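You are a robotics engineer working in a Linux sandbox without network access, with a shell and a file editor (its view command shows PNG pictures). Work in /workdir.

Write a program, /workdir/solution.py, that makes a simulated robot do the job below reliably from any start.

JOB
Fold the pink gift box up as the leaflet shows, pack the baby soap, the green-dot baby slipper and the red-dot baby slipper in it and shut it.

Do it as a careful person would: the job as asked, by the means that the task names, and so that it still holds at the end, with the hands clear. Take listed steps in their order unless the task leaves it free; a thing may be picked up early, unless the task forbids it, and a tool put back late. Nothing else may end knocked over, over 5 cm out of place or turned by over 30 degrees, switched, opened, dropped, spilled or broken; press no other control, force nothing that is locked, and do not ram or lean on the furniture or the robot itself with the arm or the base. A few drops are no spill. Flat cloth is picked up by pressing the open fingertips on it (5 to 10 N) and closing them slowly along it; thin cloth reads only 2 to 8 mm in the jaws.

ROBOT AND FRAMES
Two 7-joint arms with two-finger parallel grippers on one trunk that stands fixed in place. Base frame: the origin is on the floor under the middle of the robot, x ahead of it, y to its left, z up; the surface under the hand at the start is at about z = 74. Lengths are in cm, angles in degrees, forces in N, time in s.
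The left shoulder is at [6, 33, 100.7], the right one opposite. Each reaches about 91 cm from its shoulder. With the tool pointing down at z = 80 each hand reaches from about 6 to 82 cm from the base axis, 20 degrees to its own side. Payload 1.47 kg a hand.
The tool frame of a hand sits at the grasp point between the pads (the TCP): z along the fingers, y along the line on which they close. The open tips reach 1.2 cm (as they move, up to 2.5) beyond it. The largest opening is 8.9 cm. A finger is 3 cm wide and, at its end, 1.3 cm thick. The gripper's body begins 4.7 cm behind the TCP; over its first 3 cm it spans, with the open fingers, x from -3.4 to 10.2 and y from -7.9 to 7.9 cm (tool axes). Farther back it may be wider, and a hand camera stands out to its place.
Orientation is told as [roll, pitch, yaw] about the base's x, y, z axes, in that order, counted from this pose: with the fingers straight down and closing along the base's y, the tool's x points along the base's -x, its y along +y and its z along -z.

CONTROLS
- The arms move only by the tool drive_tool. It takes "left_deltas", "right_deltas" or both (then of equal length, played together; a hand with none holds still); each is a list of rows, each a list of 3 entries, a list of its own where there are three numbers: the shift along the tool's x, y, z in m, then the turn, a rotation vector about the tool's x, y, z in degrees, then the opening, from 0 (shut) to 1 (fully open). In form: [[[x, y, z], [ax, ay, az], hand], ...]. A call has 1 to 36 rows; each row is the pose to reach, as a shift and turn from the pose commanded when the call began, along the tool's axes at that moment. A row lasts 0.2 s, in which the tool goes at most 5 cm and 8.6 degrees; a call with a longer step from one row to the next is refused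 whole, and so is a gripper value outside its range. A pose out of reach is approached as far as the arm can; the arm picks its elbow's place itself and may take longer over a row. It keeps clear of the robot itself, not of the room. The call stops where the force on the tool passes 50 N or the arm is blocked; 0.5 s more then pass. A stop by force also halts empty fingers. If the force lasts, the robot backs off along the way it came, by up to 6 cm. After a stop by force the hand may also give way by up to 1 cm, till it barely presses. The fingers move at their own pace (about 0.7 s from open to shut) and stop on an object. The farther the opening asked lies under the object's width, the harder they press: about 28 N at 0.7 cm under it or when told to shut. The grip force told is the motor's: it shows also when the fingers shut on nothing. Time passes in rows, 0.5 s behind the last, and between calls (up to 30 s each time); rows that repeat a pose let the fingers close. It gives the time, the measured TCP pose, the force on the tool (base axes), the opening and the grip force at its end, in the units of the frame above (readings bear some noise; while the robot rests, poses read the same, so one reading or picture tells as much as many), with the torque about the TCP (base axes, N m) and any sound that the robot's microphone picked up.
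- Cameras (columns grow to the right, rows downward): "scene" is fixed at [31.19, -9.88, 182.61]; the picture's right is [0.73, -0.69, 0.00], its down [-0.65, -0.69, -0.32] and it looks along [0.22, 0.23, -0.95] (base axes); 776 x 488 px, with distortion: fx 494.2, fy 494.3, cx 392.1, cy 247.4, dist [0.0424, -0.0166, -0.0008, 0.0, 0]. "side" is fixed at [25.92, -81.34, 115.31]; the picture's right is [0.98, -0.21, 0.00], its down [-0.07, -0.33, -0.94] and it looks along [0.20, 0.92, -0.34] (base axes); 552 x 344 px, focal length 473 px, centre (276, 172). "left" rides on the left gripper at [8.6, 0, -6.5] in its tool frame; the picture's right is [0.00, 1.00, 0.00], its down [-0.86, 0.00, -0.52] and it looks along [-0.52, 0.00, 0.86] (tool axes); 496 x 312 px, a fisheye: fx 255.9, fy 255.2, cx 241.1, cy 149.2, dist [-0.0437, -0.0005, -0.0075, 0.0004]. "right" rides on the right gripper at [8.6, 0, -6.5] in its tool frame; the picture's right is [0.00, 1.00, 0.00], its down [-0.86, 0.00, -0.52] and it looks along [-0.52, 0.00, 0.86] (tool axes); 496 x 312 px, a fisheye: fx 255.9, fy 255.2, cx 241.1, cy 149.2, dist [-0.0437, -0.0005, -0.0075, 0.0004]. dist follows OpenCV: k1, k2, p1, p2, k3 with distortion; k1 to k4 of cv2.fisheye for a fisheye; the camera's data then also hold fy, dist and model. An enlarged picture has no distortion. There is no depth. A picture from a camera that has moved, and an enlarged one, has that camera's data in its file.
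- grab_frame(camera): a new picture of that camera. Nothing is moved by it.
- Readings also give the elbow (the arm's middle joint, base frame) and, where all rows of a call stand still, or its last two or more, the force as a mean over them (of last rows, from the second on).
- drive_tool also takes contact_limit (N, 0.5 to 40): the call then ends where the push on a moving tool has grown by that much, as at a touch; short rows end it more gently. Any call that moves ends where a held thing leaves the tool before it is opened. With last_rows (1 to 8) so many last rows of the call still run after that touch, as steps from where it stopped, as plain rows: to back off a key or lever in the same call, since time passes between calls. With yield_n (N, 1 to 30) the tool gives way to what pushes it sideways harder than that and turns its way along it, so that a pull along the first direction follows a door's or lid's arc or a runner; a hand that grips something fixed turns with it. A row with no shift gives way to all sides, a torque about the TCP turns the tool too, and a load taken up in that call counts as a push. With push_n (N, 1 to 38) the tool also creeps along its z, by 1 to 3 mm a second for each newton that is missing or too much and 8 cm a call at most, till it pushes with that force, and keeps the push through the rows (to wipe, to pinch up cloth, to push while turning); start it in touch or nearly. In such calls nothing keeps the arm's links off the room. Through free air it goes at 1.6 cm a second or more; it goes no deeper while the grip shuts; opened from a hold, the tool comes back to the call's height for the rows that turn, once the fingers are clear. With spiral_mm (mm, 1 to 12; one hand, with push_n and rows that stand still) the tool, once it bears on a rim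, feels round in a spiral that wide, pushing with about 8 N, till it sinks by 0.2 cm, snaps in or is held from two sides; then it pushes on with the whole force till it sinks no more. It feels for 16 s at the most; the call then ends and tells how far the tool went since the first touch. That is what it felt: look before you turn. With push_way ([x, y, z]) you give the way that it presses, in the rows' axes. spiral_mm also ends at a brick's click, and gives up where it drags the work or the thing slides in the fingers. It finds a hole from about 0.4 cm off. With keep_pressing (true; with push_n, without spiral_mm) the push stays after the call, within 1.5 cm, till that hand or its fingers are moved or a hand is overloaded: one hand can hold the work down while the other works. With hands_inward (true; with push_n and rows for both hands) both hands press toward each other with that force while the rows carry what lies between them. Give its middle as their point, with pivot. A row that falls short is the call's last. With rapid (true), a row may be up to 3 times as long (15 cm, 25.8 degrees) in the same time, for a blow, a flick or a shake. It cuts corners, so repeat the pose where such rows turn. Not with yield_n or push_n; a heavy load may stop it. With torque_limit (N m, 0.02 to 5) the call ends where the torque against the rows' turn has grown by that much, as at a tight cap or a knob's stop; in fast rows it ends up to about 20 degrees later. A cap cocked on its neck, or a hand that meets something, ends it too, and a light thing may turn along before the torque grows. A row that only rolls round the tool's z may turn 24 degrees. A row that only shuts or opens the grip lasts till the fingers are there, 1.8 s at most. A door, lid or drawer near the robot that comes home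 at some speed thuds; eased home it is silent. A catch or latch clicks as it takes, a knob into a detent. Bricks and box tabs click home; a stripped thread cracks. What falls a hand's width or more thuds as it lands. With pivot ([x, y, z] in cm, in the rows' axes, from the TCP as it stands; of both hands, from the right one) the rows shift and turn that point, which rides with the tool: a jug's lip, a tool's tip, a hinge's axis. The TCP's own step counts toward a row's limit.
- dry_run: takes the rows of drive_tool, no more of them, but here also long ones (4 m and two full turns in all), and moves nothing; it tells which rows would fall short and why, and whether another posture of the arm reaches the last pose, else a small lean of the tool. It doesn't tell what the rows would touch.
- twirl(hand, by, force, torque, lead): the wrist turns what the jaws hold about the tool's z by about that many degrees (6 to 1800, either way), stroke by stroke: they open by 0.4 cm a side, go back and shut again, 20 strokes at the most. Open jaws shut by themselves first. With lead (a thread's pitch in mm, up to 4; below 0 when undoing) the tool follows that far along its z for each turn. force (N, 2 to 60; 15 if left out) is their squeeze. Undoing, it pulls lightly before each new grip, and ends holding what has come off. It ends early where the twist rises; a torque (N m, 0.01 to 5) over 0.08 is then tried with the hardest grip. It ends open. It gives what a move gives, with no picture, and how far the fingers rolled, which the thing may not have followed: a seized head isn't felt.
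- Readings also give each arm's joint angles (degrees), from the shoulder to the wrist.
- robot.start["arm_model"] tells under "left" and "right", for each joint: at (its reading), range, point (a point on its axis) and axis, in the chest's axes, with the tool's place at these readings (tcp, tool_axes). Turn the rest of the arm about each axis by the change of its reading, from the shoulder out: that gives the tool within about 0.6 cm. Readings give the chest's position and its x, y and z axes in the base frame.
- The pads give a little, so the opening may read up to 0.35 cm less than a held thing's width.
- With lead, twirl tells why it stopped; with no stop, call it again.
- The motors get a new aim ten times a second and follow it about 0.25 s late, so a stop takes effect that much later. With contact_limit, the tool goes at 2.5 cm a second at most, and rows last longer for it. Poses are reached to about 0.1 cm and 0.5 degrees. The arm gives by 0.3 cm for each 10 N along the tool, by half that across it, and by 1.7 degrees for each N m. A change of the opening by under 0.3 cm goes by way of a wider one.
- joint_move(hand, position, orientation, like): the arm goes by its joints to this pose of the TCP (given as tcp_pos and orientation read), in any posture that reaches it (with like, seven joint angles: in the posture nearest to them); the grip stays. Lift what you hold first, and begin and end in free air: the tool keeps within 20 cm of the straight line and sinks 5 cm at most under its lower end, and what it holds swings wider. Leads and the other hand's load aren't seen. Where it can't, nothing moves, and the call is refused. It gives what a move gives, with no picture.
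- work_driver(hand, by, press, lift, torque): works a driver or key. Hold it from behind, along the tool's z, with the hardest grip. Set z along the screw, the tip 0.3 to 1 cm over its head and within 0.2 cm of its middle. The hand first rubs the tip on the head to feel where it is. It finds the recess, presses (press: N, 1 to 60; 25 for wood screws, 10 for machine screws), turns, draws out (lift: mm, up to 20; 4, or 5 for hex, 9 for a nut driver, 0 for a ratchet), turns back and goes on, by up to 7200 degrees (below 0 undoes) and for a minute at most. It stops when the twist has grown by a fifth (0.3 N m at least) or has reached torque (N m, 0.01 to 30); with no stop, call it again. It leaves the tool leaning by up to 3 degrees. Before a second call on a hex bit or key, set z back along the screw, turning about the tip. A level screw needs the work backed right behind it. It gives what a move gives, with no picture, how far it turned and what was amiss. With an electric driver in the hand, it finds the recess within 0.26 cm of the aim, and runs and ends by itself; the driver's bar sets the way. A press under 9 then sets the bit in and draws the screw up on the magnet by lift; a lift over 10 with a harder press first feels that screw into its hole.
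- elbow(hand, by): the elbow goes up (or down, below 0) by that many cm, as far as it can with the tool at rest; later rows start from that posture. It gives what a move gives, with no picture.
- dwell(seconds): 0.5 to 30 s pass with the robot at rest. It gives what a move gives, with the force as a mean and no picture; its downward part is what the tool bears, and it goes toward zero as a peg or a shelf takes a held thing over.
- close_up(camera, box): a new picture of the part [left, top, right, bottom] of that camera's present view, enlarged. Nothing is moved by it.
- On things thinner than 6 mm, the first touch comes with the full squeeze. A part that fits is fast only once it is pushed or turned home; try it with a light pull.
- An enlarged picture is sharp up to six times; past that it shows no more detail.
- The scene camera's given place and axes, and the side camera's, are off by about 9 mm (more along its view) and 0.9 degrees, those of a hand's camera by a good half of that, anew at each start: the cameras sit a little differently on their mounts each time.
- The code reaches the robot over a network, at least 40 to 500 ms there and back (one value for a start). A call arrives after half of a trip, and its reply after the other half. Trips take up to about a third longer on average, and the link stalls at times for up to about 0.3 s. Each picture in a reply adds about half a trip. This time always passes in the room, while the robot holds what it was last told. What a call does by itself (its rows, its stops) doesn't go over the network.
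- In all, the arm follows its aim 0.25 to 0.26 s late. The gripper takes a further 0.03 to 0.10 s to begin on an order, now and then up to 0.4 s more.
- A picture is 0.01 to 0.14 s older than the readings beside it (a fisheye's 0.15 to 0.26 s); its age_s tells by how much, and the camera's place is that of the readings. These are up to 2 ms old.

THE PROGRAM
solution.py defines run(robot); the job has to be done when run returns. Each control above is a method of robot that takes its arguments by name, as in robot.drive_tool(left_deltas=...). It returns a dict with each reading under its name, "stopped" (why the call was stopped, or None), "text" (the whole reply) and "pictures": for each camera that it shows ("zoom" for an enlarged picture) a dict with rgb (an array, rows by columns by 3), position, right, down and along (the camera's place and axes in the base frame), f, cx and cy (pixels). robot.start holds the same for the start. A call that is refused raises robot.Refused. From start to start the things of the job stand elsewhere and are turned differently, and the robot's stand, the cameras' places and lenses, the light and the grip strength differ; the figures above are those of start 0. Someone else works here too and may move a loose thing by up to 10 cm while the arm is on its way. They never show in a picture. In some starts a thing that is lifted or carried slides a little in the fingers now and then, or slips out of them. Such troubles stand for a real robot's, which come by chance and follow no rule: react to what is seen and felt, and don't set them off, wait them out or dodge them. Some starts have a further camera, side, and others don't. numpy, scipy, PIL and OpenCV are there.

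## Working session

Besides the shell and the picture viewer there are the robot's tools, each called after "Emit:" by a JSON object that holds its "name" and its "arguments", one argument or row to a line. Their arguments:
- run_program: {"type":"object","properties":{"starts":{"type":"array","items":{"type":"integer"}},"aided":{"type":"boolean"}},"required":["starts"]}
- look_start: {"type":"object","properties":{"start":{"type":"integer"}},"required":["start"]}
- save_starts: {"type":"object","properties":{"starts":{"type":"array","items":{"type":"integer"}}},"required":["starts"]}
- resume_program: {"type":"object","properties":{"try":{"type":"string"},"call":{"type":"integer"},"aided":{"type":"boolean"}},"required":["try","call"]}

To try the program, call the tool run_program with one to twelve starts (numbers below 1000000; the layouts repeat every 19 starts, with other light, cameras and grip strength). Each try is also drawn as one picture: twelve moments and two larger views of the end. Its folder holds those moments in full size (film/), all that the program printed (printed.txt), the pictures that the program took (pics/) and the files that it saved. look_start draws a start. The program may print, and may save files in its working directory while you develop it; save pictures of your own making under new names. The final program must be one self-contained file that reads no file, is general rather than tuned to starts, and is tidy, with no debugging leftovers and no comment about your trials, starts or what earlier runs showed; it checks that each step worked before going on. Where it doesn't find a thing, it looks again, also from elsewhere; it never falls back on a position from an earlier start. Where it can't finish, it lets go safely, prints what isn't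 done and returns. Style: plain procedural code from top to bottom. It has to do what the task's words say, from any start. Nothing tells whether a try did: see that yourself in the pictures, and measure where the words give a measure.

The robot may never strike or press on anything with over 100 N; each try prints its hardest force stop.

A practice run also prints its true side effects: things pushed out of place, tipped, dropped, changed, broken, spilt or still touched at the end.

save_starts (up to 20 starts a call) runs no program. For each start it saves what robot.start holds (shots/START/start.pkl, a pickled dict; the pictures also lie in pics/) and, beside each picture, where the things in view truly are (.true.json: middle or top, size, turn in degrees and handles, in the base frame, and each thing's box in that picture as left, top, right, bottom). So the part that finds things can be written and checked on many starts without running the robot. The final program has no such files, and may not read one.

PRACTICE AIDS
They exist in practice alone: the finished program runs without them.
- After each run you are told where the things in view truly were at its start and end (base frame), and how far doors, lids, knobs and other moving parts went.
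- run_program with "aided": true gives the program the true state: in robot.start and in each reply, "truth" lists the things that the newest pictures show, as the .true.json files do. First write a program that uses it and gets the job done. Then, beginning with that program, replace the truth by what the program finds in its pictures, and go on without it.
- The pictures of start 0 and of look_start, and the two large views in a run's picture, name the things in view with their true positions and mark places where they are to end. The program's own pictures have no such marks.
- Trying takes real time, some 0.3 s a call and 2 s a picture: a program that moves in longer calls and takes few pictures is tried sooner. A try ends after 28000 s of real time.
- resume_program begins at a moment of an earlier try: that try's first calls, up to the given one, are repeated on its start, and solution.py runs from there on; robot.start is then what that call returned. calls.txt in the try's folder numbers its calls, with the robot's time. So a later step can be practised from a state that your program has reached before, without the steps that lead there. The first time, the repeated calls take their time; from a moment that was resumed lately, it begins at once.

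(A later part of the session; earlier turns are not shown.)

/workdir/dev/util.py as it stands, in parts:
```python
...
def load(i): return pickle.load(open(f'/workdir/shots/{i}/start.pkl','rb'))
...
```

```bash
cd /workdir/dev; cat fold.py; echo ------; cat pack.py
```

```text
WALL, FLAP, LID = 6.09, 12.67, 11.96
FLOOR_X, FLOOR_Y = 10.83, 6.15
RIM = WALL + CARD / 2


def hand_of(side):
    return "right" if side > 0 else "left"


def work(side, poses, **options):
    """Lead the hand of one side through poses that are given for the right-hand side of the box."""
    move(hand_of(side), [mirrored(pose, side) for pose in poses], **options)


def box_force(hand):
    return turn(UP, S.box[2]).T @ force(hand)


def holds_card(hand):
    return 0.14 < S.read[hand + "_width"] < 0.7


def step_aside(side):
    """Draw the hand back beside the box and bring its arm into the plain posture."""
    hand, place = hand_of(side), vec(22 * side, -2, 17)
    R = turn(UP, S.box[2]).T @ S.aim[hand].R
    move(hand, tip_at(place, R, S.aim[hand].width))
    swing_to(hand, on_box(tip_at(place, mirrored(tip_at(place, axes(30, 15, 0)), side).R)))
    move(hand, tip_at(place, turn(UP, S.box[2]).T @ S.aim[hand].R))


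def on_arc(hinge, outward, radius, angle):
    """A point of a panel that is folded up by an angle, and the normal of its lower face."""
    c, s = cs(angle)
    outward = np.asarray(outward, float)
    return vec(*hinge, CARD / 2) + radius * (c * outward + s * UP), s * outward - c * UP


def on_front_edge(angle, low, push):
    """The outer finger of the open hand at the blank's front edge, as that swings up about the back crease."""
    point = on_arc((6, FLOOR_Y), (0, -1, 0), 2 * FLOOR_Y + WALL, angle)[0]
    return tip_at(point + vec(0, push, -low), axes(0, 2.5, -90), OPEN, 1)


def prise_front(newtons):
    """Lift the flat front edge by the grip of a finger's pad that is pressed against it."""
    low = CARD / 2 + 0.05
    move("right", on_front_edge(0, -1.5, -0.7))
    move("right", on_front_edge(0, low, -0.7), step=0.5)
    depth = 0.4
    for _ in range(5):
        move("right", on_front_edge(0, low, depth), step=0.25, rest=2)
        push = box_force("right")
        missing = newtons + push[1] + 0.3 * push[2]
        log(f"pre{depth:.2f}")
        if missing < 0.8:
            break
        depth += min(missing / 9, 0.6)
    way, angle = [], 0.0
    while angle < 35:
        angle += min(0.19 + angle / 8, 2.2)
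        way.append(on_front_edge(angle, low + depth * cs(angle)[1], depth * cs(angle)[0]))
    move("right", way)
    move("right", [shifted(pose, y=-0.5) for pose in way[-3:-10:-3]] + [shifted(way[-9], y=-2.5)], step=2)


def pinch_front(tilt=0.0, width=0.0):
    """Pose that grips the upright front wall while the floor is tilted up about the back crease."""
    crease = on_arc((6, FLOOR_Y), (0, -1, 0), 2 * FLOOR_Y, tilt)[0]
    return tip_at(crease + 3.0 * UP, axes(0), width)


BACK_HOLD = touching((-3, 11, CARD), UP, axes(90, 28, 90), OPEN)
FLAP_HOLD = touching((-21.8, 0, CARD), UP, axes(180, 15, 180), OPEN)


def lift_walls(station):
    """Fold the floor up against the held back wall, then set it down at the station with both long walls raised."""
    swing_to("left", Pose(vec(45, 22, S.table + 26), on_box(BACK_HOLD).R, OPEN))
    swing_to("right", Pose(vec(40, -20, S.table + 26), on_box(on_front_edge(0, 0, 0)).R, OPEN))
    move("left", shifted(BACK_HOLD, z=8))
    press("left", BACK_HOLD, 18)
    for newtons in (6, 8, 10):
        move("right", on_front_edge(0, -14, -1.5))
        prise_front(newtons)
        move("right", [on_front_edge(0, -0.3, -0.7), on_front_edge(0, -0.3, 0.3)], step=2)
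        move("right", [on_front_edge(angle, 1.4, push) for angle, push in ((6, 0.8), (12, 0.8), (18, 0.7), (24, 0.6), (30, 0.5))], step=0.5)
        move("right", [on_front_edge(angle, 0.3 + angle / 30, 0.3) for angle in (36, 42, 48, 54, 60, 65)] + [pinch_front(76, OPEN)], step=0.9)
        move("right", [pinch_front(76, width) for width in (5, 2.5, 0)], rest=4)
        if holds_card("right"):
            break
        move("right", [pinch_front(76, OPEN)] * 4 + [shifted(pinch_front(76, OPEN), y=-14, z=4)])
    else:
        raise Trouble("the front wall could not be lifted")
    move("right", [pinch_front(tilt) for tilt in (82, 88, 93, 97)], step=1.2, rest=6)
    move("right", [pinch_front(tilt) for tilt in range(90, 49, -5)], step=1.2)
    move("left", [shifted(BACK_HOLD, z=0.5), shifted(BACK_HOLD, y=-2, z=5), shifted(BACK_HOLD, x=-12, y=-3, z=18), shifted(FLAP_HOLD, y=6, z=20)], step=2.5)
    move("right", [pinch_front(tilt) for tilt in range(45, 4, -5)], step=1.2)
    S.box = station
    move("right", [pinch_front(5), pinch_front(0)], step=1.2, swing=2.5, rest=2)
    log("down", "side")
    if not holds_card("right"):
        raise Trouble("the front wall slipped out of the fingers")


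def on_front(angle):
    """The open hand's outer finger against the outer face of the front wall."""
    point, normal = on_arc((-5, -FLOOR_Y), (0, -1, 0), 4.8, angle)
    return tip_at(point + normal * CARD / 2, axes(0, 10, -90), OPEN, 1)


def on_back(angle, x, radius, lean, toward):
    """Shut fingers on the outer face of the back wall or of the lid, which stand at an angle."""
    point, normal = on_arc((x, FLOOR_Y), (0, 1, 0), radius, angle)
    return touching(point + normal * CARD / 2, normal, axes(90, lean, toward))


BACK_WAY = [on_back(*stage) for stage in (
    (29, 11.8, 13.5, 62, 22), (42, 11.8, 13, 62, 22), (55, 11.5, 12.5, 60, 20), (68, 10.5, 12, 56, 20), (80, 9, 12, 52, 20), (92, 8, 11, 46, 20),
    (104, 7, 10, 40, 22), (116, 6, 9, 34, 26), (128, 5, 8, 28, 32), (139, 4, 7.5, 23, 40), (151, 3, 7.2, 19, 45))]


def crease_walls():
    """Bend the front and the back wall so far over that they spring back to upright."""
    move("left", shifted(FLAP_HOLD, z=4))
    press("left", FLAP_HOLD, 20)
    move("right", [pinch_front(0, width) for width in (3, 6, OPEN)] + [shifted(pinch_front(0, OPEN), y=-1.5), shifted(on_front(55), y=-2.5)], step=2.5)
    move("right", [on_front(angle) for angle in np.linspace(58, 153, 10)], step=0.8)
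    log("front", "side")
    wait(6)
    move("right", [on_front(angle) for angle in (135, 120, 100, 80)] + [shifted(on_front(70), y=-1.5, z=z) for z in (0, 9)], step=2)
    move("right", [tip_at((22, 3, 16), axes(60, 30, 0)), shifted(BACK_WAY[0], x=7, z=4), shifted(BACK_WAY[0], x=6)])
    move("right", BACK_WAY, step=1.0)
    log("back", "side", P=(0, 5, 8))
    wait(6)
    move("right", BACK_WAY[-2:2:-1] + [shifted(BACK_WAY[3], x=7, y=1)], step=1.5)
    step_aside(1)


def front_grip(width=0.0, lift=0.0):
    return tip_at((5.5, -FLOOR_Y, 3.4 + lift), axes(0, 10, 0), width)


def hold_front(side):
    """Pinch the upright front wall, which holds the box and sets it square."""
    work(side, [shifted(front_grip(5, 11), x=2), front_grip(5, 5), front_grip(5)], step=2.5)
    work(side, [front_grip(width) for width in (3, 1.5, 0)], rest=3)
    work(side, [front_grip(0, -0.2)], rest=2)
    if not holds_card(hand_of(side)):
        raise Trouble("the front wall is not between the fingers")


def leave_front(side):
    work(side, [front_grip(width) for width in (2, 5, 5)] + [front_grip(5, 5), shifted(front_grip(5, 12), x=2)], step=3)
    step_aside(side)


def lid_grip(width=0.0, back=0.0, y=0.0, z=0.0):
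    R = axes(0, 50, 0)
    return tip_at(vec(7.7, FLOOR_Y - 0.15 + y, 14.1 + z) - back * R[:, 2], R)._replace(width=width)


def hold_lid(side):
    """Pinch the lid at its upper corner, which keeps the back wall upright."""
    work(side, [lid_grip(OPEN, 13, 1.7), lid_grip(OPEN, 0, 1.7)], step=2.5)
    work(side, [lid_grip(width, 0, width * 0.2) for width in (7, 5, 3.5, 2, 1, 0)], step=0.25, rest=3)
    work(side, [lid_grip(z=-0.3)], rest=2)
    if not holds_card(hand_of(side)):
        raise Trouble("the lid is not between the fingers")


def leave_lid(side):
    work(side, [lid_grip(width) for width in (2, 5, 5)] + [lid_grip(5, 12, 0.5), shifted(lid_grip(5, 12), x=4, y=-4)], step=3)
    step_aside(side)


def on_ear(angle, end):
    """Shut fingers on the outer face of the ear of the back (+1) or front (-1) wall."""
    if end > 0:
        wall, height = 84, 1.9
        R = axes(*(np.interp(angle, (20, 60, 90, 120, 140), values) for values in ((105, 92, 70, 70, 70), (52, 47, 42, 42, 42), (-40, -40, -35, -15, -10))))
    else:
        wall, height, R = 90, 2.4, axes(-50, 30, 0)
    c, s = cs(angle)
    tilt = turn((1, 0, 0), end * (wall - 90))
    normal = tilt @ vec(s, end * c, 0)
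    point = vec(10.5, end * FLOOR_Y, 0) + tilt @ vec(4.5 * c, -end * 4.5 * s, height + 2.2 * s * np.radians(wall - 90))
    return touching(point + normal * CARD / 2, normal, R)


def fold_ears(side):
    """Push the two ears of one side so far in that they spring back to a right angle."""
    for end in (1, -1):
        start = on_ear(-28 if end > 0 else -22, end)
        work(side, [shifted(start, x=5, z=4), shifted(start, x=4), start], step=2.5)
        work(side, [on_ear(angle, end) for angle in np.linspace(-10, 141, 14)], step=1.0)
        wait(4)
        work(side, [on_ear(angle, end) for angle in (120, 100, 80, 60)] + [shifted(on_ear(60, end), x=7, z=4)], step=2)
    step_aside(side)
    log("ears", "side", P=(8 * side, 0, 4), half=12)


def across_wall(out):
    """Fingers that close across the side wall, with the wrist leant outward and clear of the lid."""
    return turn((0, 1, 0), out) @ axes(90, 22, -90)


def on_flap_edge(angle, depth, out=18, width=0.0):
    """The back of the inner finger against the free edge of the side flap."""
    R = across_wall(out)
    point = on_arc((FLOOR_X, -3.0), (1, 0, 0), FLAP - depth, angle)[0]
    return tip_at(point + R @ vec(0, 1.33, 2.2), R, width, -1)


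def tipped(pose, angle):
    """A pose that rides with the box as its far end is tipped up about the crease at the near end."""
    R, crease = turn((0, 1, 0), angle), vec(FLOOR_X, 0, 0)
    return Pose(crease + R @ (pose.p - crease), R @ pose.R, pose.width)


def raise_side(side):
    """Tip the box, so that a finger gets under the edge of the side flap, and swing that flap upright."""
    hand, holder = hand_of(side), hand_of(-side)
    work(side, [shifted(on_flap_edge(13, -1.2), z=5), on_flap_edge(13, -1.2)])
    work(-side, [tipped(front_grip(), 6.5)], swing=1.5, rest=2)
    depth = 0.2
    for _ in range(5):
        work(side, [on_flap_edge(13, depth)], step=0.3, rest=2)
        missing = 3.5 - side * box_force(hand)[0]
        log(f"pre{depth:.2f}")
        if missing < 0.8:
            break
        depth += min(missing / 8, 0.5)
    drive({holder: [on_box(mirrored(tipped(front_grip(0, -0.2), angle), -side)) for angle in (4.4, 2.2, 0)],
           hand: [on_box(mirrored(on_flap_edge(angle, depth + 0.1), side)) for angle in (15, 17, 19)]}, step=0.3)
    work(side, [on_flap_edge(26, depth + 0.2)] + [on_flap_edge(angle, depth + 0.3, out) for angle, out in ((34, 18), (42, 18), (52, 18), (65, 15), (80, 10), (93, 10))], step=0.6)
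    log("raised", "side", P=(12 * side, 0, 4), half=12)
    wait(3)
    work(side, [on_flap_edge(75, 0.6, 12), on_flap_edge(55, 0.3), on_flap_edge(42, -1.5), shifted(on_flap_edge(42, -1.5), x=1, z=8)], step=2)
    step_aside(side)


def on_inner_wall(angle, width, out):
    """The inner finger on the inner wall, which is rolled over from upright by an angle."""
    c, s = cs(angle)
    hinge = vec(FLOOR_X, -2.6, RIM) + 0.68 * vec(-cs(angle / 2)[1], 0, cs(angle / 2)[0])
    normal = vec(c, 0, s)
    return touching(hinge + 4.4 * vec(-s, 0, c) + normal * CARD / 2, normal, across_wall(out), width, (-1,))


def astride(width, z, out=0):
    """One finger on each side of the double wall."""
    return tip_at((FLOOR_X + CARD / 2 - max(width, 0.96) / 2, -1.7, z), across_wall(out), width)


def roll_side(side):
    """Roll the inner wall over the ears, squeeze it upright low down and press its tabs into the slots."""
    hand = hand_of(side)
    P = (10 * side, 0, 4)
    work(side, [shifted(on_flap_edge(40, -1.5), x=1, z=6), on_flap_edge(40, -1.0)])
    work(side, [on_flap_edge(*stage) for stage in ((46, 0.4), (55, 0.6, 18, 1), (65, 0.7, 15, 3), (78, 0.7, 10, 5), (92, 0.7, 10, 7.2))], step=0.8)
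    work(side, [on_inner_wall(*stage) for stage in ((30, 7.2, 10), (65, 7.2, 10), (90, 7.2, 10), (105, 6.6, 10), (120, 5.9, 8), (135, 4.8, 5))], step=0.7)
    work(side, [astride(5.2, 3.4, 3), astride(5.6, 2.2), astride(5.6, 1.3)], step=0.5)
    log("low", "side", P=P, half=10)
    work(side, [astride(width, np.interp(width, (1, 3), (1.6, 1.3))) for width in np.arange(5.2, 0, -0.4)] + [astride(0, 1.6)], rest=4)
    log("pinch", "side", P=P, half=10); print(S.read[hand + "_width"])
    top = touching((10.25, -3.0, RIM + 0.27), UP, across_wall(0))
    work(side, [astride(0, 1.6)._replace(width=3.5)], rest=2)
    work(side, [astride(0, 8.5)._replace(width=3.5), shifted(top, z=1.6)], step=2, rest=2)
    press(hand, mirrored(top, side), 19)
    work(side, [shifted(top, z=2), shifted(top, x=5, z=8)])
    step_aside(side)
    log("rolled", "side", P=P, half=10)


def fold_box(station):
    lift_walls(station)
    crease_walls()
    hold_front(1)
    move("left", [shifted(FLAP_HOLD, z=0.5), shifted(FLAP_HOLD, y=-4, z=11)], step=2.5)
    step_aside(-1)
    log("creased", "side")
    fold_ears(-1)
    hold_front(-1)
    leave_front(1)
    fold_ears(1)
    raise_side(1)
    hold_front(1)
    leave_front(-1)
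    raise_side(-1)
    hold_lid(-1)
    leave_front(1)
    log("ready", "side")
    roll_side(1)
    hold_lid(1)
    leave_lid(-1)
    roll_side(-1)
    leave_lid(1)
------


def on_tuck(angle):
    """Shut fingers on the outer face of the tuck flap, which is folded forward from upright by an angle."""
    c, s = cs(angle)
    normal = vec(0, c, s)
    point = vec(-2.5, FLOOR_Y, RIM + LID) + 4.3 * vec(0, -s, c)
    return touching(point + normal * CARD / 2, normal, turn((1, 0, 0), np.interp(angle, (0, 150), (-8, 22))) @ axes(0, 25, 0))


def on_wing(angle):
    """Shut fingers on the outer face of the lid's wing, which is folded forward by an angle."""
    c, s = cs(angle)
    normal = vec(s, c, 0)
    point = vec(9.7, FLOOR_Y, 11.0) + 3.7 * vec(c, -s, 0)
    toward = np.interp(angle, (0, 60, 140), (10, -15, -30))
    return touching(point + normal * CARD / 2, normal, axes(toward, 55, toward))


def fold_tuck():
    move("right", [shifted(on_tuck(-25), x=20, y=-8, z=8), shifted(on_tuck(-25), z=6), on_tuck(-25)])
    move("right", [on_tuck(angle) for angle in np.linspace(-10, 146, 14)], step=0.8)
    log("tuck", "side", P=(0, 0, 14), half=12)
    wait(4)
    move("right", [on_tuck(angle) for angle in (125, 105, 85, 65)] + [shifted(on_tuck(65), x=18, y=-4, z=4)], step=2)
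    step_aside(1)
    log("tuck rest", "side", P=(0, 0, 14), half=12)


def fold_wing(side, most):
    start = on_wing(-30)
    work(side, [shifted(start, x=7, y=-3, z=3), shifted(start, x=5), start], step=2.5)
    work(side, [on_wing(angle) for angle in np.linspace(-10, most, 14)], step=0.8)
    log("wing", "side", P=(0, 0, 14), half=12)
    wait(4)
    work(side, [on_wing(angle) for angle in (120, 100, 80, 60)] + [shifted(on_wing(60), x=6, z=2)], step=2)
    step_aside(side)
    log("wing rest", "side", P=(0, 0, 14), half=12)


def on_lid(angle, radius):
    """A point on the outer face of the lid, which is lowered from upright by an angle."""
    c, s = cs(angle)
    return vec(0, FLOOR_Y, RIM) + radius * vec(0, -s, c) + CARD / 2 * vec(0, c, s)


def over_corner(angle, tuck, width=4.0):
    """One fingertip on the lid and one on the tuck flap, so that both are led at once."""
    R = turn((1, 0, 0), np.interp(angle, (0, 65), (-12, 25))) @ axes(0, 0, 0)
    normals = np.array([cs(angle), cs(angle + tuck)])
    corner = on_lid(angle, LID)[1:] - CARD / 2 * normals[0]
    back = np.linalg.solve(normals, normals @ corner + CARD / 2 - (0, width * normals[1] @ R[1:, 1]))
    return tip_at((2.0, *back), R, width, -1)
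```

```bash
cd /workdir/dev; cat aid.py; echo -----; cat mk.py; echo -----; cat e11.py; echo -----; cat model.py; echo -----; cat geo.py; echo ----; cat util.py; echo ----; cat show.py; echo; cat g6.py
```

```text
# ---------------- development helpers
np.set_printoptions(precision=2, suppress=True, linewidth=200)
S.truth = {}
S.pics = {}
_note = note
def note(reply):
    for t in (reply.get("truth") or []):
        S.truth[t["name"].replace("pink gift box ", "")] = t
    for k, v in reply.items():
        if "out of reach" in k or "sound" in k or "heard" in k: print("  !!", k, v)
    for k, v in (reply.get("pictures") or {}).items(): S.pics[k] = v
    return _note(reply)
def begin(robot):
    S.robot = robot
    note(robot.start)
    for hand in HANDS: S.aim[hand] = measured(hand)
    for hand in HANDS: S.aim[hand] = S.aim[hand]._replace(width=0.0 if S.aim[hand].width < 0.3 else OPEN if S.aim[hand].width > 8.7 else S.aim[hand].width)
def true_box():
    b = S.truth["pink gift box"]; S.box = (b["centre"][0], b["centre"][1], b["yaw"])
def _project(pic, P):
    P=np.asarray(P,float)-np.asarray(pic['position'],float)
    x=P@np.asarray(pic['right']); y=P@np.asarray(pic['down']); z=P@np.asarray(pic['along'])
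    return np.array([pic['f']*x/z+pic['cx'],pic['f']*y/z+pic['cy']])
def tlook(cam="scene", P=(0, 0, 4), half=17):
    if cam not in S.pics: note(S.robot.grab_frame(camera=cam))
    pic = S.pics[cam]; P = on_box(Pose(vec(*P), np.eye(3), 0)).p if S.box else vec(45, 0, 76)
    c = _project(pic, P); h = half*pic["f"]/np.linalg.norm(P-pic["position"]); H,W = pic["rgb"].shape[:2]
    note(S.robot.close_up(camera=cam, box=[int(max(0,c[0]-h*1.5)),int(max(0,c[1]-h)),int(min(W,c[0]+h*1.5)),int(min(H,c[1]+h))]))
SHORT = {"left ":"L","right ":"R"," wall":"","wall ":"","front ":"f","back ":"b","lid wing":"wing"," flap":""}
def allang():
    out = []
    for k, v in sorted(S.truth.items()):
        if "now" in v and abs(v["now"]) > 0.7:
            for a, b in SHORT.items(): k = k.replace(a, b)
            out.append(f"{k}={v['now']:.0f}")
    return " ".join(out)
def F(hand): return (turn(UP, S.box[2]).T @ force(hand)).round(1)
def tip(hand):
    m = measured(hand); return turn(UP, S.box[2]).T @ (m.p + m.R @ vec(0, 0, reach(m.width)) - vec(S.box[0], S.box[1], S.table))
def log(tag, *cams, P=(0, 0, 4), half=17):
    for cam in cams: tlook(cam, P, half)
    b = S.truth.get("pink gift box")
    s = f"#{S.robot.n} {tag} t={S.read['time']:.0f} L{tip('left').round(2)}{F('left')} R{tip('right').round(2)}{F('right')}"
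    if cams and b:
        d = turn(UP, S.box[2]).T @ (vec(*b["centre"]) - vec(S.box[0], S.box[1], S.table))
        s += f" box{d.round(1)} {b['yaw']-S.box[2]:.0f}/{b['tilt']} " + allang()
    print(s.replace("[ ", "[").replace("  ", " ").replace("  ", " "))
import pickle
class Spy:
    def __init__(self, robot, n):
        self._r = robot; self.start = robot.start; self.Refused = robot.Refused; self.n = n; self.states = {}
    def keep(self):
        self.states[self.n] = pickle.dumps({k: ({h: tuple(p) for h, p in v.items()} if k == "aim" else v) for k, v in vars(S).items() if k not in ("robot", "model", "pics") and not k.startswith("_")})
    def flush(self):
        self.keep(); pickle.dump(self.states, open("states.pkl", "wb"))
    def __getattr__(self, name):
        f = getattr(self._r, name)
        def g(**kw):
            self.keep(); self.n += 1
            return f(**kw)
        return g
def run(robot):
    spy = Spy(robot, RESUME[0] if RESUME else 0)
    begin(spy)
    if RESUME:
        st = pickle.loads(RESUME[1]); st["aim"] = {h: Pose(*p) for h, p in st["aim"].items()}
        vars(S).update(st); note(robot.start)
    try:
        main()
    except Trouble as e:
        print("TROUBLE", e); log("trouble", "scene", *(["side"] if HAS_SIDE else []))
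    finally:
        spy.flush()
HAS_SIDE = True
-----
#!/usr/bin/env python3
# mk.py exp.py [RUN CALL]
import sys, glob, pickle, py_compile, os
os.chdir('/workdir/dev')
parts=[p for p in ('core.py','see.py','fold.py','pack.py','place.py') if os.path.exists(p)]+['model.py','aid.py',sys.argv[1]]
src=''.join(open(p).read() for p in parts)
res=None
if len(sys.argv)>2:
    d=sorted(glob.glob('/workdir/runs/'+sys.argv[2]+'*'))[-1]; st=pickle.load(open(d+'/states.pkl','rb')); n=int(sys.argv[3]); res=(n,st[n])
src+='\nRESUME = '+repr(res)+'\n'
open('/workdir/solution.py','w').write(src); py_compile.compile('/workdir/solution.py',doraise=True); print('ok')
-----


def J():
    print("   J", *[f"{h[0]}{np.round(S.read[h + '_joint angles']).astype(int)}{np.round(S.read[h + '_elbow']).astype(int)}" for h in HANDS])
_sa = step_aside
def step_aside(side):
    h = hand_of(side); j = np.round(S.read[h + '_joint angles']).astype(int); e = np.round(S.read[h + '_elbow']).astype(int)
    _sa(side); print("   aside", h[0], j, e)
def main():
    true_box()
    fold_box((48, 7, -90))
    log("folded", "side", "scene", P=(0, 0, 10)); print(S.clicks)
-----
S.model = {'left': {'at': [-57.13, -35.78, 44.88, 130.68, 25.1, 77.57, 156.06], 'range': [[-175.0, 175.0], [-116.0, 118.0], [-175.0, 175.0], [-3.0, 181.0], [-175.0, 175.0], [-95.0, 178.0], [-175.0, 175.0]], 'point': [[6.0, 33.0, 0.0], [6.0, 33.0, 0.0], [-3.3, 18.61, 23.77], [1.45, 19.13, 25.94], [34.74, 30.31, 25.45], [34.74, 30.31, 25.45], [41.7, 33.38, 15.76]], 'axis': [[0.0, 0.0, -1.0], [-0.8399, 0.5427, 0.0], [0.3173, 0.4911, -0.8112], [-0.2845, 0.8653, 0.4126], [-0.8929, -0.3959, 0.2146], [-0.4057, 0.914, -0.0019], [-0.0013, 0.0015, 1.0]], 'slides': [False, False, False, False, False, False, False], 'tcp': [41.72, 33.36, 0.78], 'tool_axes':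 [[-1.0, 0.0002, -0.0013], [0.0002, 1.0, -0.0015], [0.0013, -0.0015, -1.0]]}, 'right': {'at': [27.84, -1.21, 5.01, 107.51, 0.11, 73.7, -147.21], 'range': [[-175.0, 175.0], [-116.0, 118.0], [-175.0, 175.0], [-3.0, 181.0], [-175.0, 175.0], [-95.0, 178.0], [-175.0, 175.0]], 'point': [[6.0, -33.0, 0.0], [6.0, -33.0, 0.0], [5.45, -33.29, 29.29], [9.86, -30.44, 29.4], [39.31, -11.44, 27.23], [39.31, -11.44, 27.23], [45.7, -7.32, 17.53]], 'axis': [[0.0, 0.0, 1.0], [-0.467, 0.8843, 0.0], [-0.0187, -0.0099, 0.9998], [-0.5424, 0.8401, -0.0018], [0.8067, 0.5201, -0.2806], [-0.5419, 0.8404, 0.0], [0.0001, 0.0, -1.0]], 'slides': [False, False, False, False, False, False, False], 'tcp': [45.7, -7.32, 2.55], 'tool_axes': [[-1.0, -0.0004, -0.0001], [-0.0004, 1.0, 0.0], [0.0001, 0.0, -1.0]]}}
-----
import numpy as np, cv2
from scipy.spatial import cKDTree
from core import *
from PIL import Image
def mir(P,s): return [(s*x,y) for x,y in P]
def panels():
    L=[('floor',None,None,None,[(-10.83,-6.15),(10.83,-6.15),(10.83,6.15),(-10.83,6.15)]),
       ('front','floor',(0,-6.15),(-1,0),[(-10.5,-6.15),(10.5,-6.15),(10.5,-12.24),(-10.5,-12.24)]),
       ('back','floor',(0,6.15),(1,0),[(-10.5,6.15),(10.5,6.15),(10.5,12.24),(-10.5,12.24)]),
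       ('lid','back',(0,12.24),(1,0),[(-9.7,12.24),(9.7,12.24),(9.7,24.2),(-9.7,24.2)]),
       ('tuck','lid',(0,24.2),(1,0),[(-9.25,24.2),(9.25,24.2),(9.25,27.6),(8.6,29.0),(7.1,29.66),(-7.1,29.66),(-8.6,29.0),(-9.25,27.6)])]
    ear=[(10.5,6.47),(15.65,6.47),(16,6.85),(16,10.4),(13.6,11.8),(10.5,12.03)]
    for s,n in ((1,'R'),(-1,'L')):
        L+=[(n+'bear','back',(s*10.5,0),(0,-s),mir(ear,s)),(n+'fear','front',(s*10.5,0),(0,-s),[(s*x,-y) for x,y in ear]),
            (n+'wing','lid',(s*9.7,0),(0,-s),mir([(9.7,12.4),(10.8,12.65),(12,13.4),(13.1,14.5),(14.1,16),(14.9,17.5),(14.9,21.7),(9.7,23.5)],s)),
            (n+'outer','floor',(s*10.83,0),(0,-s),mir([(10.83,-6.28),(16.92,-6.28),(16.92,6.28),(10.83,6.28)],s)),
            (n+'top',n+'outer',(s*16.92,0),(0,-s),mir([(16.92,-5.85),(17.6,-5.85),(17.6,5.85),(16.92,5.85)],s)),
            (n+'inner',n+'top',(s*17.6,0),(0,-s),mir([(17.6,-5.85),(23.5,-5.55),(23.5,5.55),(17.6,5.85)],s))]
    return L
PAN=panels()
def frames(ang):
    T={}
    for n,par,p,a,P in PAN:
        if par is None:
            R=turn((1,0,0),-ang.get('tilt',0)); c=vec(0,6.15,0); T[n]=(R,c-R@c+vec(0,0,0.14)); continue
        R0,t0=T[par]; R=turn((*a,0),ang.get(n,0)); c=vec(*p,0); T[n]=(R0@R,t0+R0@(c-R@c))
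    return T
def boxpts(c,h,R=np.eye(3),d=0.35):
    g=[np.linspace(-x,x,max(2,int(2*x/d)+1)) for x in h]; P=np.stack(np.meshgrid(*g,indexing='ij'),-1).reshape(-1,3)
    P=P[(np.abs(np.abs(P)-h)<1e-9).any(1)]; return P@R.T+c
def link(a,b,hx,r):
    a=vec(0,*a); b=vec(0,*b); d=b-a; l=np.linalg.norm(d); d/=l
    return boxpts((a+b)/2,vec(hx,r,l/2+r*0.7),np.c_[vec(1,0,0),np.cross(d,vec(1,0,0)),d])
_c={}
def hand(w):
    w=round(w,1)
    if w in _c: return _c[w]
    r=reach(w); H={}
    for s,n in ((1,'+'),(-1,'-')):
        p=boxpts(vec(0,s*(w/2+0.31),r-2.05),vec(1.55,0.31,2.05),d=0.2); k=(np.abs(p[:,0])>1.1)&(p[:,2]>r-0.45)&(np.hypot(np.abs(p[:,0])-1.1,p[:,2]-r+0.45)>0.46)
        H['pad'+n]=np.r_[p[~k],boxpts(vec(0,s*(w/2+0.97),r-2.45),vec(0.8,0.36,1.65),d=0.25)]
        H['link'+n]=np.r_[link((s*(w/2+0.9),r-4.6),(s*(w/2+2.5),r-6.2),0.7,0.62),link((s*(w/2+0.9),r-4.6),(s*2.0,-7.5),1.4,0.55)]
        H['knuckle'+n]=np.r_[link((s*5.2,-8.3),(s*7.9,-6.9),0.7,0.55),link((s*7.9,-6.9),(s*7.0,-5.0),0.7,0.55)]
    B=[]; t=np.radians(np.arange(0,360,6))
    for z in np.arange(-4.7,-15.6,-0.5):
        hx=2.2+(-4.7-z)/10.8*1.6; hy=5.1-max(0,-z-11)*0.17; e=4-(-4.7-z)/10.8*1.5
        k=(np.abs(np.cos(t))**e+np.abs(np.sin(t))**e)**(-1/e)
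        for f in ([1] if z<-4.8 else [0.2,0.4,0.6,0.8,1]): B.append(np.c_[f*hx*k*np.cos(t),f*hy*k*np.sin(t),t*0+z])
    for z in np.arange(-15.6,-27,-0.6): B.append(np.c_[(3.8+(z<-18.5)*0.6)*np.cos(t),(3.8+(z<-18.5)*0.6)*np.sin(t),t*0+z])
    H['body']=np.concatenate(B)
    H['sbox']=boxpts(vec(-4.45,0,-10.1),vec(1.2,1.4,1.9))
    Rc=turn((0,1,0),-31)
    H['cam']=np.r_[boxpts(vec(9.2,0,-7.9),vec(1.25,1.25,1.25),Rc),boxpts(vec(5.9,0,-10.3),vec(3,0.5,0.5),turn((0,1,0),-36))]
    _c[w]=H; return H
def cloud(pose): return {k:v@pose.R.T+pose.p for k,v in hand(pose.width).items()}
def polydist(P,poly):
    poly=np.array(poly,float); a=poly; b=np.roll(poly,-1,0); d=b-a
    t=np.clip(((P[:,None,:2]-a)*d).sum(-1)/(d*d).sum(-1),0,1); q=np.linalg.norm(P[:,None,:2]-a-t[...,None]*d,axis=-1).min(1)
    c=d[:,0]*(P[:,None,1]-a[:,1])-d[:,1]*(P[:,None,0]-a[:,0]); ins=(c>=0).all(1)|(c<=0).all(1)
    return np.hypot(np.where(ins,0,q),np.maximum(np.abs(P[:,2])-0.14,0))
def check(ang,left=None,right=None,lim=0.9,hlim=2.0,tag=''):
    T=frames(ang); out=[]; C={h:cloud(p) for h,p in (('L',left),('R',right)) if p is not None}
    for h,c in C.items():
        for k,P in c.items():
            if P[:,2].min()<lim and not k.startswith('pad') or P[:,2].min()<-0.05: out.append(f"{h}.{k}/table {P[:,2].min():.1f}")
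            for n,_,_,_,poly in PAN:
                R,t=T[n]; Q=(P-t)@R; Q=Q[np.abs(Q[:,2])<lim+0.2]
                if len(Q):
                    d=polydist(Q,poly).min()
                    if d<(0.3 if k.startswith('pad') else lim): out.append(f"{h}.{k}/{n} {d:.1f}")
    if len(C)==2:
        best=min((cKDTree(P).query(Q)[0].min(),k,m) for k,P in C['L'].items() for m,Q in C['R'].items())
        if best[0]<hlim: out.append(f"HANDS {best[1]}/{best[2]} {best[0]:.1f}")
    print(tag,'; '.join(out))
def draw(ang,left=None,right=None,views=((0,0),(90,0),(0,90)),c=(0,0,10),sc=8,size=380):
    T=frames(ang); ims=[]; pts=[]; col=[]
    for i,(n,_,_,_,poly) in enumerate(PAN):
        poly=np.array(poly); g=np.stack(np.meshgrid(np.arange(poly[:,0].min(),poly[:,0].max(),0.15),np.arange(poly[:,1].min(),poly[:,1].max(),0.15)),-1).reshape(-1,2); g=np.c_[g,g[:,0]*0]
        g=g[polydist(g,poly)==0]; R,t=T[n]; pts.append(g@R.T+t); col.append(np.tile(vec(250,120+(i*37)%90,150+(i*53)%70),(len(g),1)))
    for p,k in ((left,vec(60,150,60)),(right,vec(70,100,200))):
        if p is not None:
            for j,(m,P) in enumerate(cloud(p).items()): pts.append(P); col.append(np.tile(k*(0.6+0.13*(j%5)),(len(P),1)))
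    P=np.concatenate(pts)-c; col=np.concatenate(col).clip(0,255)
    for az,el in views:
        Q=P@turn(UP,az)@turn((1,0,0),-el); o=np.argsort(-Q[:,1]); im=np.full((size,size,3),255,np.uint8)
        u=(size/2+Q[o,0]*sc).astype(int); v=(size/2-Q[o,2]*sc).astype(int); k=(u>1)&(v>1)&(u<size-2)&(v<size-2)
        uu=(u[k,None]+[0,1,0,1]).ravel(); vv=(v[k,None]+[0,0,1,1]).ravel(); im[vv,uu]=np.repeat(col[o][k],4,0)
        ims.append(im)
    return np.concatenate(ims,1)
def save(rows): Image.fromarray(np.concatenate(rows,0)).save('/workdir/v.png')
def clearance(ang,pose,skip=(),sub=3):
    T=frames(ang); best=(9,'')
    for k,P in cloud(pose).items():
        P=P[::sub]
        if not k.startswith('pad'): best=min(best,(P[:,2].min(),k+'/table'))
        for n,_,_,_,poly in PAN:
            if n in skip and (k.startswith('pad') or k.startswith('link')): continue
            if k.startswith('pad') and n in('floor','Router','Rtop','Rinner'): continue
            R,t=T[n]; Q=(P-t)@R; Q=Q[np.abs(Q[:,2])<best[0]+0.2]
            if len(Q): best=min(best,(polydist(Q,poly).min(),k+'/'+n))
    return best
----
import numpy as np, cv2, pickle, json, glob
from PIL import Image
def project(pic, P):
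    P=np.asarray(P,float)-np.asarray(pic['position'],float)
    x=P@np.asarray(pic['right']); y=P@np.asarray(pic['down']); z=P@np.asarray(pic['along'])
    f=pic['f']; fy=pic.get('fy',f); m=pic.get('model'); d=pic.get('dist')
    if m=='fisheye':
        r=np.hypot(x,y)+1e-9; t=np.arctan2(r,z); td=t*(1+d[0]*t**2+d[1]*t**4+d[2]*t**6+d[3]*t**8)
        td=np.where(t>1.35,50,td)
        u=x/r*td; v=y/r*td
    else:
        z=np.where(z<1e-3,1e-3,z)
        u=x/z; v=y/z
        if m=='radial':
            r2=np.minimum(u*u+v*v,1.5); k=1+d[0]*r2+d[1]*r2**2+d[4]*r2**3
            u,v=u*k+2*d[2]*u*v+d[3]*(r2+2*u*u), v*k+d[2]*(r2+2*v*v)+2*d[3]*u*v
    return np.stack([f*u+pic['cx'],fy*v+pic['cy']],-1)
def ortho(pic,x0,x1,y0,y1,res,z=74.0):
    xs=np.arange(x1,x0,-res); ys=np.arange(y1,y0,-res)
    X,Y=np.meshgrid(xs,ys,indexing='ij')
    uv=project(pic,np.stack([X,Y,np.full_like(X,z)],-1)).astype(np.float32)
    return cv2.remap(pic['rgb'],uv[...,0]-0.5,uv[...,1]-0.5,cv2.INTER_LINEAR)
def load(i): return pickle.load(open(f'/workdir/shots/{i}/start.pkl','rb'))
def truth(i):
    T={}
    for f in glob.glob(f'/workdir/shots/{i}/pics/*.true.json'):
        for t in json.load(open(f))['things']: T[t['name']]=t
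    return T
def loadpic(png):
    p=json.load(open(png[:-4]+'.json')); p['rgb']=np.array(Image.open(png).convert('RGB')); return p
def montage(ims,cols,path):
    h=max(i.shape[0] for i in ims); w=max(i.shape[1] for i in ims); rows=(len(ims)+cols-1)//cols
    M=np.zeros((rows*h,cols*w,3),np.uint8)
    for k,i in enumerate(ims): M[(k//cols)*h:(k//cols)*h+i.shape[0],(k%cols)*w:(k%cols)*w+i.shape[1]]=i
    Image.fromarray(M).save(path)
----
import sys,glob; sys.path.insert(0,'/workdir/dev')
from util import *
d=sorted(glob.glob('/workdir/runs/*'))[-1] if len(sys.argv)<2 or sys.argv[1]=='-' else sorted(glob.glob('/workdir/runs/'+sys.argv[1]+'*'))[-1]
pat=sys.argv[2] if len(sys.argv)>2 else 'zoom'
cols=int(sys.argv[3]) if len(sys.argv)>3 else 3
sc=float(sys.argv[4]) if len(sys.argv)>4 else 1.0
fs=[f for f in sorted(glob.glob(d+'/pics/*.png')) if any(p in f.split('/')[-1] for p in pat.split(',')) and not f.split('/')[-1].startswith('000')]
if len(sys.argv)>5: fs=eval('fs['+sys.argv[5]+']')
ims=[]
for f in fs:
    i=np.array(Image.open(f).convert('RGB')).astype(float); i=(255*(i/max(np.percentile(i,99),1)).clip(0,1)**0.75).astype(np.uint8)
    i=cv2.resize(i,None,fx=sc,fy=sc,interpolation=cv2.INTER_AREA); cv2.putText(i,f.split('/')[-1][:-4],(3,14),0,0.45,(255,255,0),1); ims.append(i)
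montage(ims,cols,'/workdir/v.png'); print(d,len(ims))

from geo import *
def log(*a,**k): pass
exec(open('fold.py').read()); exec(open('pack.py').read())
M=lambda p: mirrored(p,-1)
b={'front':90,'back':80,'Rbear':82,'Rfear':82,'Lbear':82,'Lfear':82,'Router':52}
check(b,M(front_grip()),front_grip(5),lim=1.2,hlim=5,tag='both front')
check(b,M(front_grip()),front_grip(5,5),lim=1.2,hlim=5,tag='both front up')
b={'front':86,'back':90,'Rbear':86,'Rfear':86,'Lbear':86,'Lfear':86,'Router':52,'Louter':52}
check(b,M(lid_grip(OPEN,0,1.7)),front_grip(),lim=1.2,hlim=5,tag='lid')
for a,w,o in ((65,3,15),(92,7.2,10)): check({**b,'Router':min(a,90)},None,on_flap_edge(a,.7,o,w),lim=1.3,tag=f'edge{a}')
for st,top,inn in (((30,7.2,10),15,11),((90,7.2,10),71,13),((135,4.8,5),98,34)): check({**b,'Router':90,'Rtop':top,'Rinner':inn},None,on_inner_wall(*st),lim=1.2,tag=f'roll{st[0]}')
check({'front':90,'back':86,'Rbear':82,'Rfear':82,'Router':13},None,on_flap_edge(13,0),lim=1.5,tag='13')
t={'front':90,'back':90,**{s+k:90 for s in 'LR' for k in ('bear','fear','outer','top','inner')}}
for a in (0,90,146): check({**t,'tuck':a},M(lid_grip()),on_tuck(a),lim=1.0,hlim=5,tag=f'tuck{a}')
for a in (0,60,110,141,152): check({**t,'tuck':88,'Rwing':a},M(front_grip()),on_wing(a),lim=1.2,hlim=5,tag=f'wing{a}')
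for a in (0,30,69): 
    p=over_corner(a,116); print(p.p.round(1)); check({**t,'tuck':116,'lid':a,'Rwing':90,'Lwing':90},None,p,lim=1.2,tag=f'cage{a}')
```

```bash
cd /workdir; ls runs | tail -5; tail -30 runs/057_start10/printed.txt | cut -c1-260; ls runs/057_start10; ls start0/pics
```

```text
056_start12
056_start17
056_start2
056_start3
057_start10
   aside l [ -4   4  -4 141  43  47 100] [ 13  33 130]
#62 ears t=187 L[-22. -1.97 17.05][0. 0. 0.1] R[5.57 -6.12 3.32][-0.6 0.1 3.8] box[0. 0.1 0.2] 0/0 back=77 front=90 Lbear=81 Lfear=84 lid=1 Rbear=-10 Rfear=-3 Rwing=1
   aside r [ 26   1  13 126  10  46 122] [ 11 -29 130]
   aside r [ 13   5   3 142  53  37 111] [ 14 -31 129]
#81 ears t=244 L[-5.39 -6.12 3.21][0.6 0. 3.7] R[22. -1.99 17.02][0.1 -0.1 -0.1] box[0.1 -0. 0.2] 0/0 back=76 front=90 Lbear=81 Lfear=84 Rbear=81 Rfear=83 Rwing=1
#84 pre0.20 t=253 L[-6. -6.11 3.79][-2.6 -0.2 -0.1] R[23.89 -2.13 0.69][6.5 -1.7 7.2]
#87 raised t=262 L[-5.47 -6.27 3.21][-1.2 -0.5 4.4] R[11.14 -2.16 10.07][2. 0.4 -0.8] box[-0. -0.1 0.2] 0/0 back=76 front=90 Lbear=81 Lfear=84 Louter=1 Rbear=90 Rfear=90 Rinner=6 Rwing=1 Router=90 Rtop=8
   aside r [ 24 -18  -1 156  23  17   6] [  2 -35 130]
   aside l [  7 -13  15 140  17  50 102] [  4  32 130]
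#102 pre0.20 t=297 L[-23.84 -2.2 0.72][-5. -0.8 5.1] R[6.01 -6.07 3.95][2. -0.2 0.7]
#105 raised t=306 L[-11.24 -2.2 10.03][-0.8 0.2 -0.7] R[5.54 -6.06 3.38][1. -0.7 3.6] box[0.1 0.1 0.2] 0/0 back=76 front=90 Lbear=90 Lfear=90 Linner=5 Louter=90 Ltop=6 Rbear=81 Rfear=86 Rinner=1 Rwing=1 Router=48 Rtop=1
   aside l [  7 -24  -9 157  31  27 -24] [ -1  35 130]
   aside r [ 25   1  14 127  10  46 122] [ 11 -29 130]
#118 ready t=335 L[-7.76 6.16 14.01][-1. 0.7 4.9] R[22.02 -1.99 16.99][-0.3 -0.1 0. ] box[0.1 -0. 0.1] 0/0 back=90 front=90 Lbear=86 Lfear=84 Linner=1 Louter=47 Ltop=1 Rbear=86 Rfear=83 Rinner=1 Rwing=1 Router=47 Rtop=1
#123 low t=350 L[-7.75 6.14 14.01][-1.1 0.3 4.7] R[8.22 -1.68 1.4 ][0.7 0.3 2.2] box[-0. -0.1 0.1] 0/0 back=89 front=85 Lbear=86 Lfear=84 Linner=1 Louter=47 Ltop=1 lid=1 Rbear=90 Rfear=90 Rinner=39 Rwing=1 Router=90 Rtop=92
#125 pinch t=355 L[-7.8 6.15 14.01][-1.9 0.2 4.9] R[10.53 -1.7 1.52][0.6 0.3 -2.2] box[-0. -0.2 0.3] 0/1 back=89 front=85 Lbear=86 Lfear=84 Linner=1 Louter=47 Ltop=1 lid=1 Rbear=90 Rfear=90 Rinner=109 Rwing=1 Router=90 Rtop=71
0.94
  !! heard click, click
   aside r [ 54  -7 -19 140 -29  31  59] [  8 -33 130]
#137 rolled t=374 L[-7.72 6.1 14.01][-0.6 -0.5 4.9] R[22. -1.96 17. ][-0.3 0.2 -0.3] box[0.1 -0.1 0.2] 0/0 back=89 front=85 Lbear=86 Lfear=84 Linner=1 Louter=47 Ltop=1 lid=1 Rbear=90 Rfear=90 Rinner=92 Rwing=1 Router=90 Rtop=87
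   aside l [-12   4  -7 120  48  81  52] [ 13  35 130]
#149 low t=405 L[-8.11 -1.79 1.45][-0.7 0.6 2.5] R[7.65 6.09 14.06][-0.1 0.3 4.3] box[0.1 -0.2 0.1] 0/0 back=89 front=86 Lbear=90 Lfear=90 Linner=34 Louter=89 Ltop=96 lid=1 Rbear=90 Rfear=90 Rinner=92 Router=90 Rtop=87
#151 pinch t=411 L[-10.48 -1.71 1.41][-0.8 -1.2 -0.5] R[7.64 6.11 14.04][0.2 0.2 4.2] box[-0. -0.2 0.2] 0/0 back=89 front=86 Lbear=90 Lfear=90 Linner=110 Louter=90 Ltop=70 lid=1 Rbear=90 Rfear=90 Rinner=92 Router=90 Rtop=87
0.91
  !! heard click, click
   aside l [ 47 -22 -31 153 -36  30  44] [  3  40 129]
#162 rolled t=429 L[-21.95 -2.03 17.03][0.2 0.2 -0.1] R[7.56 6.04 14.03][-1. -0.4 4.2] box[-0. -0.3 0.2] 0/0 back=89 front=86 Lbear=90 Lfear=90 Linner=92 Louter=90 Ltop=87 lid=1 Rbear=90 Rfear=90 Rinner=92 Router=90 Rtop=87
   aside r [  8   0  -7 126  57  67  61] [ 12 -33 130]
#168 folded t=438 L[-21.99 -2.01 17.01][0.1 0. 0.1] R[21.99 -1.98 17.02][-0.4 0.1 -0.1] box[-0. -0.2 0.1] 0/0 back=89 front=86 Lbear=90 Lfear=90 Linner=92 Louter=90 Ltop=87 lid=1 Rbear=90 Rfear=90 Rinner=92 Router=90 Rtop=87
4
calls.txt
film
film.png
pics
printed.txt
solution.py
states.pkl
000_left.json
000_left.png
000_right.json
000_right.png
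000_scene.json
000_scene.png
000_side.json
000_side.png
```

View /workdir/runs/057_start10/film.png

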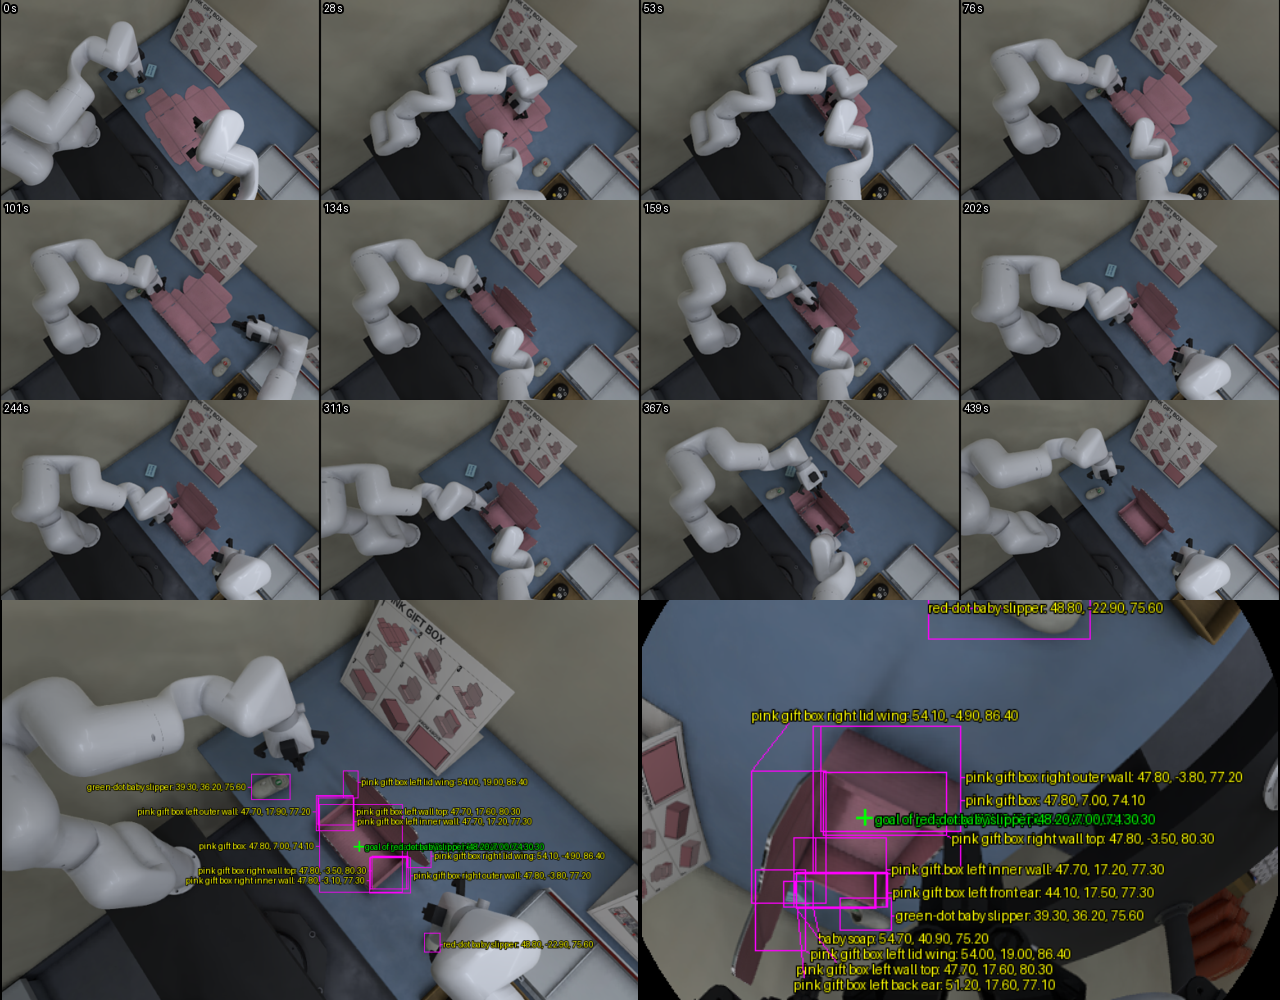

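```bash
cd /workdir; ls runs/002*/pics runs/003*/pics 2>/dev/null | head -40; ls *.png; python3 -c "
import pickle,json,glob
for f in glob.glob('shots/10/pics/*scene.true.json'):
    d=json.load(open(f)); print(d.keys())
    for t in d['things']:
        if 'slipper' in t['name'] or 'soap' in t['name'] or t['name']=='pink gift box': print(t)
    for k in d:
        if k!='things': print(k,d[k])
"
```

```text
runs/002_start3/pics:
000_left.json
000_left.png
000_right.json
000_right.png
000_scene.json
000_scene.png
000_side.json
000_side.png
001_zoom.json
001_zoom.png
002_zoom.json
002_zoom.png
003_zoom.json
003_zoom.png
004_zoom.json
004_zoom.png
005_zoom.json
005_zoom.png
006_zoom.json
006_zoom.png
007_zoom.json
007_zoom.png
008_zoom.json
008_zoom.png

runs/003_start5/pics:
000_left.json
000_left.png
000_right.json
000_right.png
000_scene.json
000_scene.png
000_side.json
000_side.png
004_right.json
004_right.png
005_zoom.json
005_zoom.png
007_right.json
m_right.png
m_scene.png
v.png
dict_keys(['time_s', 'things'])
{'name': 'pink gift box', 'centre': [45.3, 6.1, 74.1], 'size': [21.6, 12.3, 0.3], 'yaw': -95.0, 'tilt': 0, 'foot_top_z': [74.0, 74.3], 'box': [381, 256, 484, 368]}
{'name': 'baby soap', 'centre': [54.7, 40.9, 75.2], 'size': [7.8, 5.0, 2.4], 'yaw': -145.0, 'tilt': 0, 'foot_top_z': [74.0, 76.4], 'box': [351, 156, 380, 192]}
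{'name': 'green-dot baby slipper', 'centre': [39.3, 36.2, 75.6], 'size': [5.2, 11.3, 3.2], 'yaw': -107.0, 'tilt': 0, 'foot_top_z': [74.0, 77.2], 'box': [304, 212, 351, 243]}
{'name': 'red-dot baby slipper', 'centre': [48.8, -22.9, 75.6], 'size': [5.2, 11.3, 3.2], 'yaw': -85.0, 'tilt': 0, 'foot_top_z': [74.0, 77.2], 'box': [515, 411, 546, 431]}
time_s 0.0
```

```bash
cd /workdir; python3 dev/show.py 002 zoom 3 0.8; python3 -c "
from PIL import Image; print(Image.open('/workdir/v.png').size)"
```

```text
/workdir/runs/002_start3 8
(1863, 1191)
```

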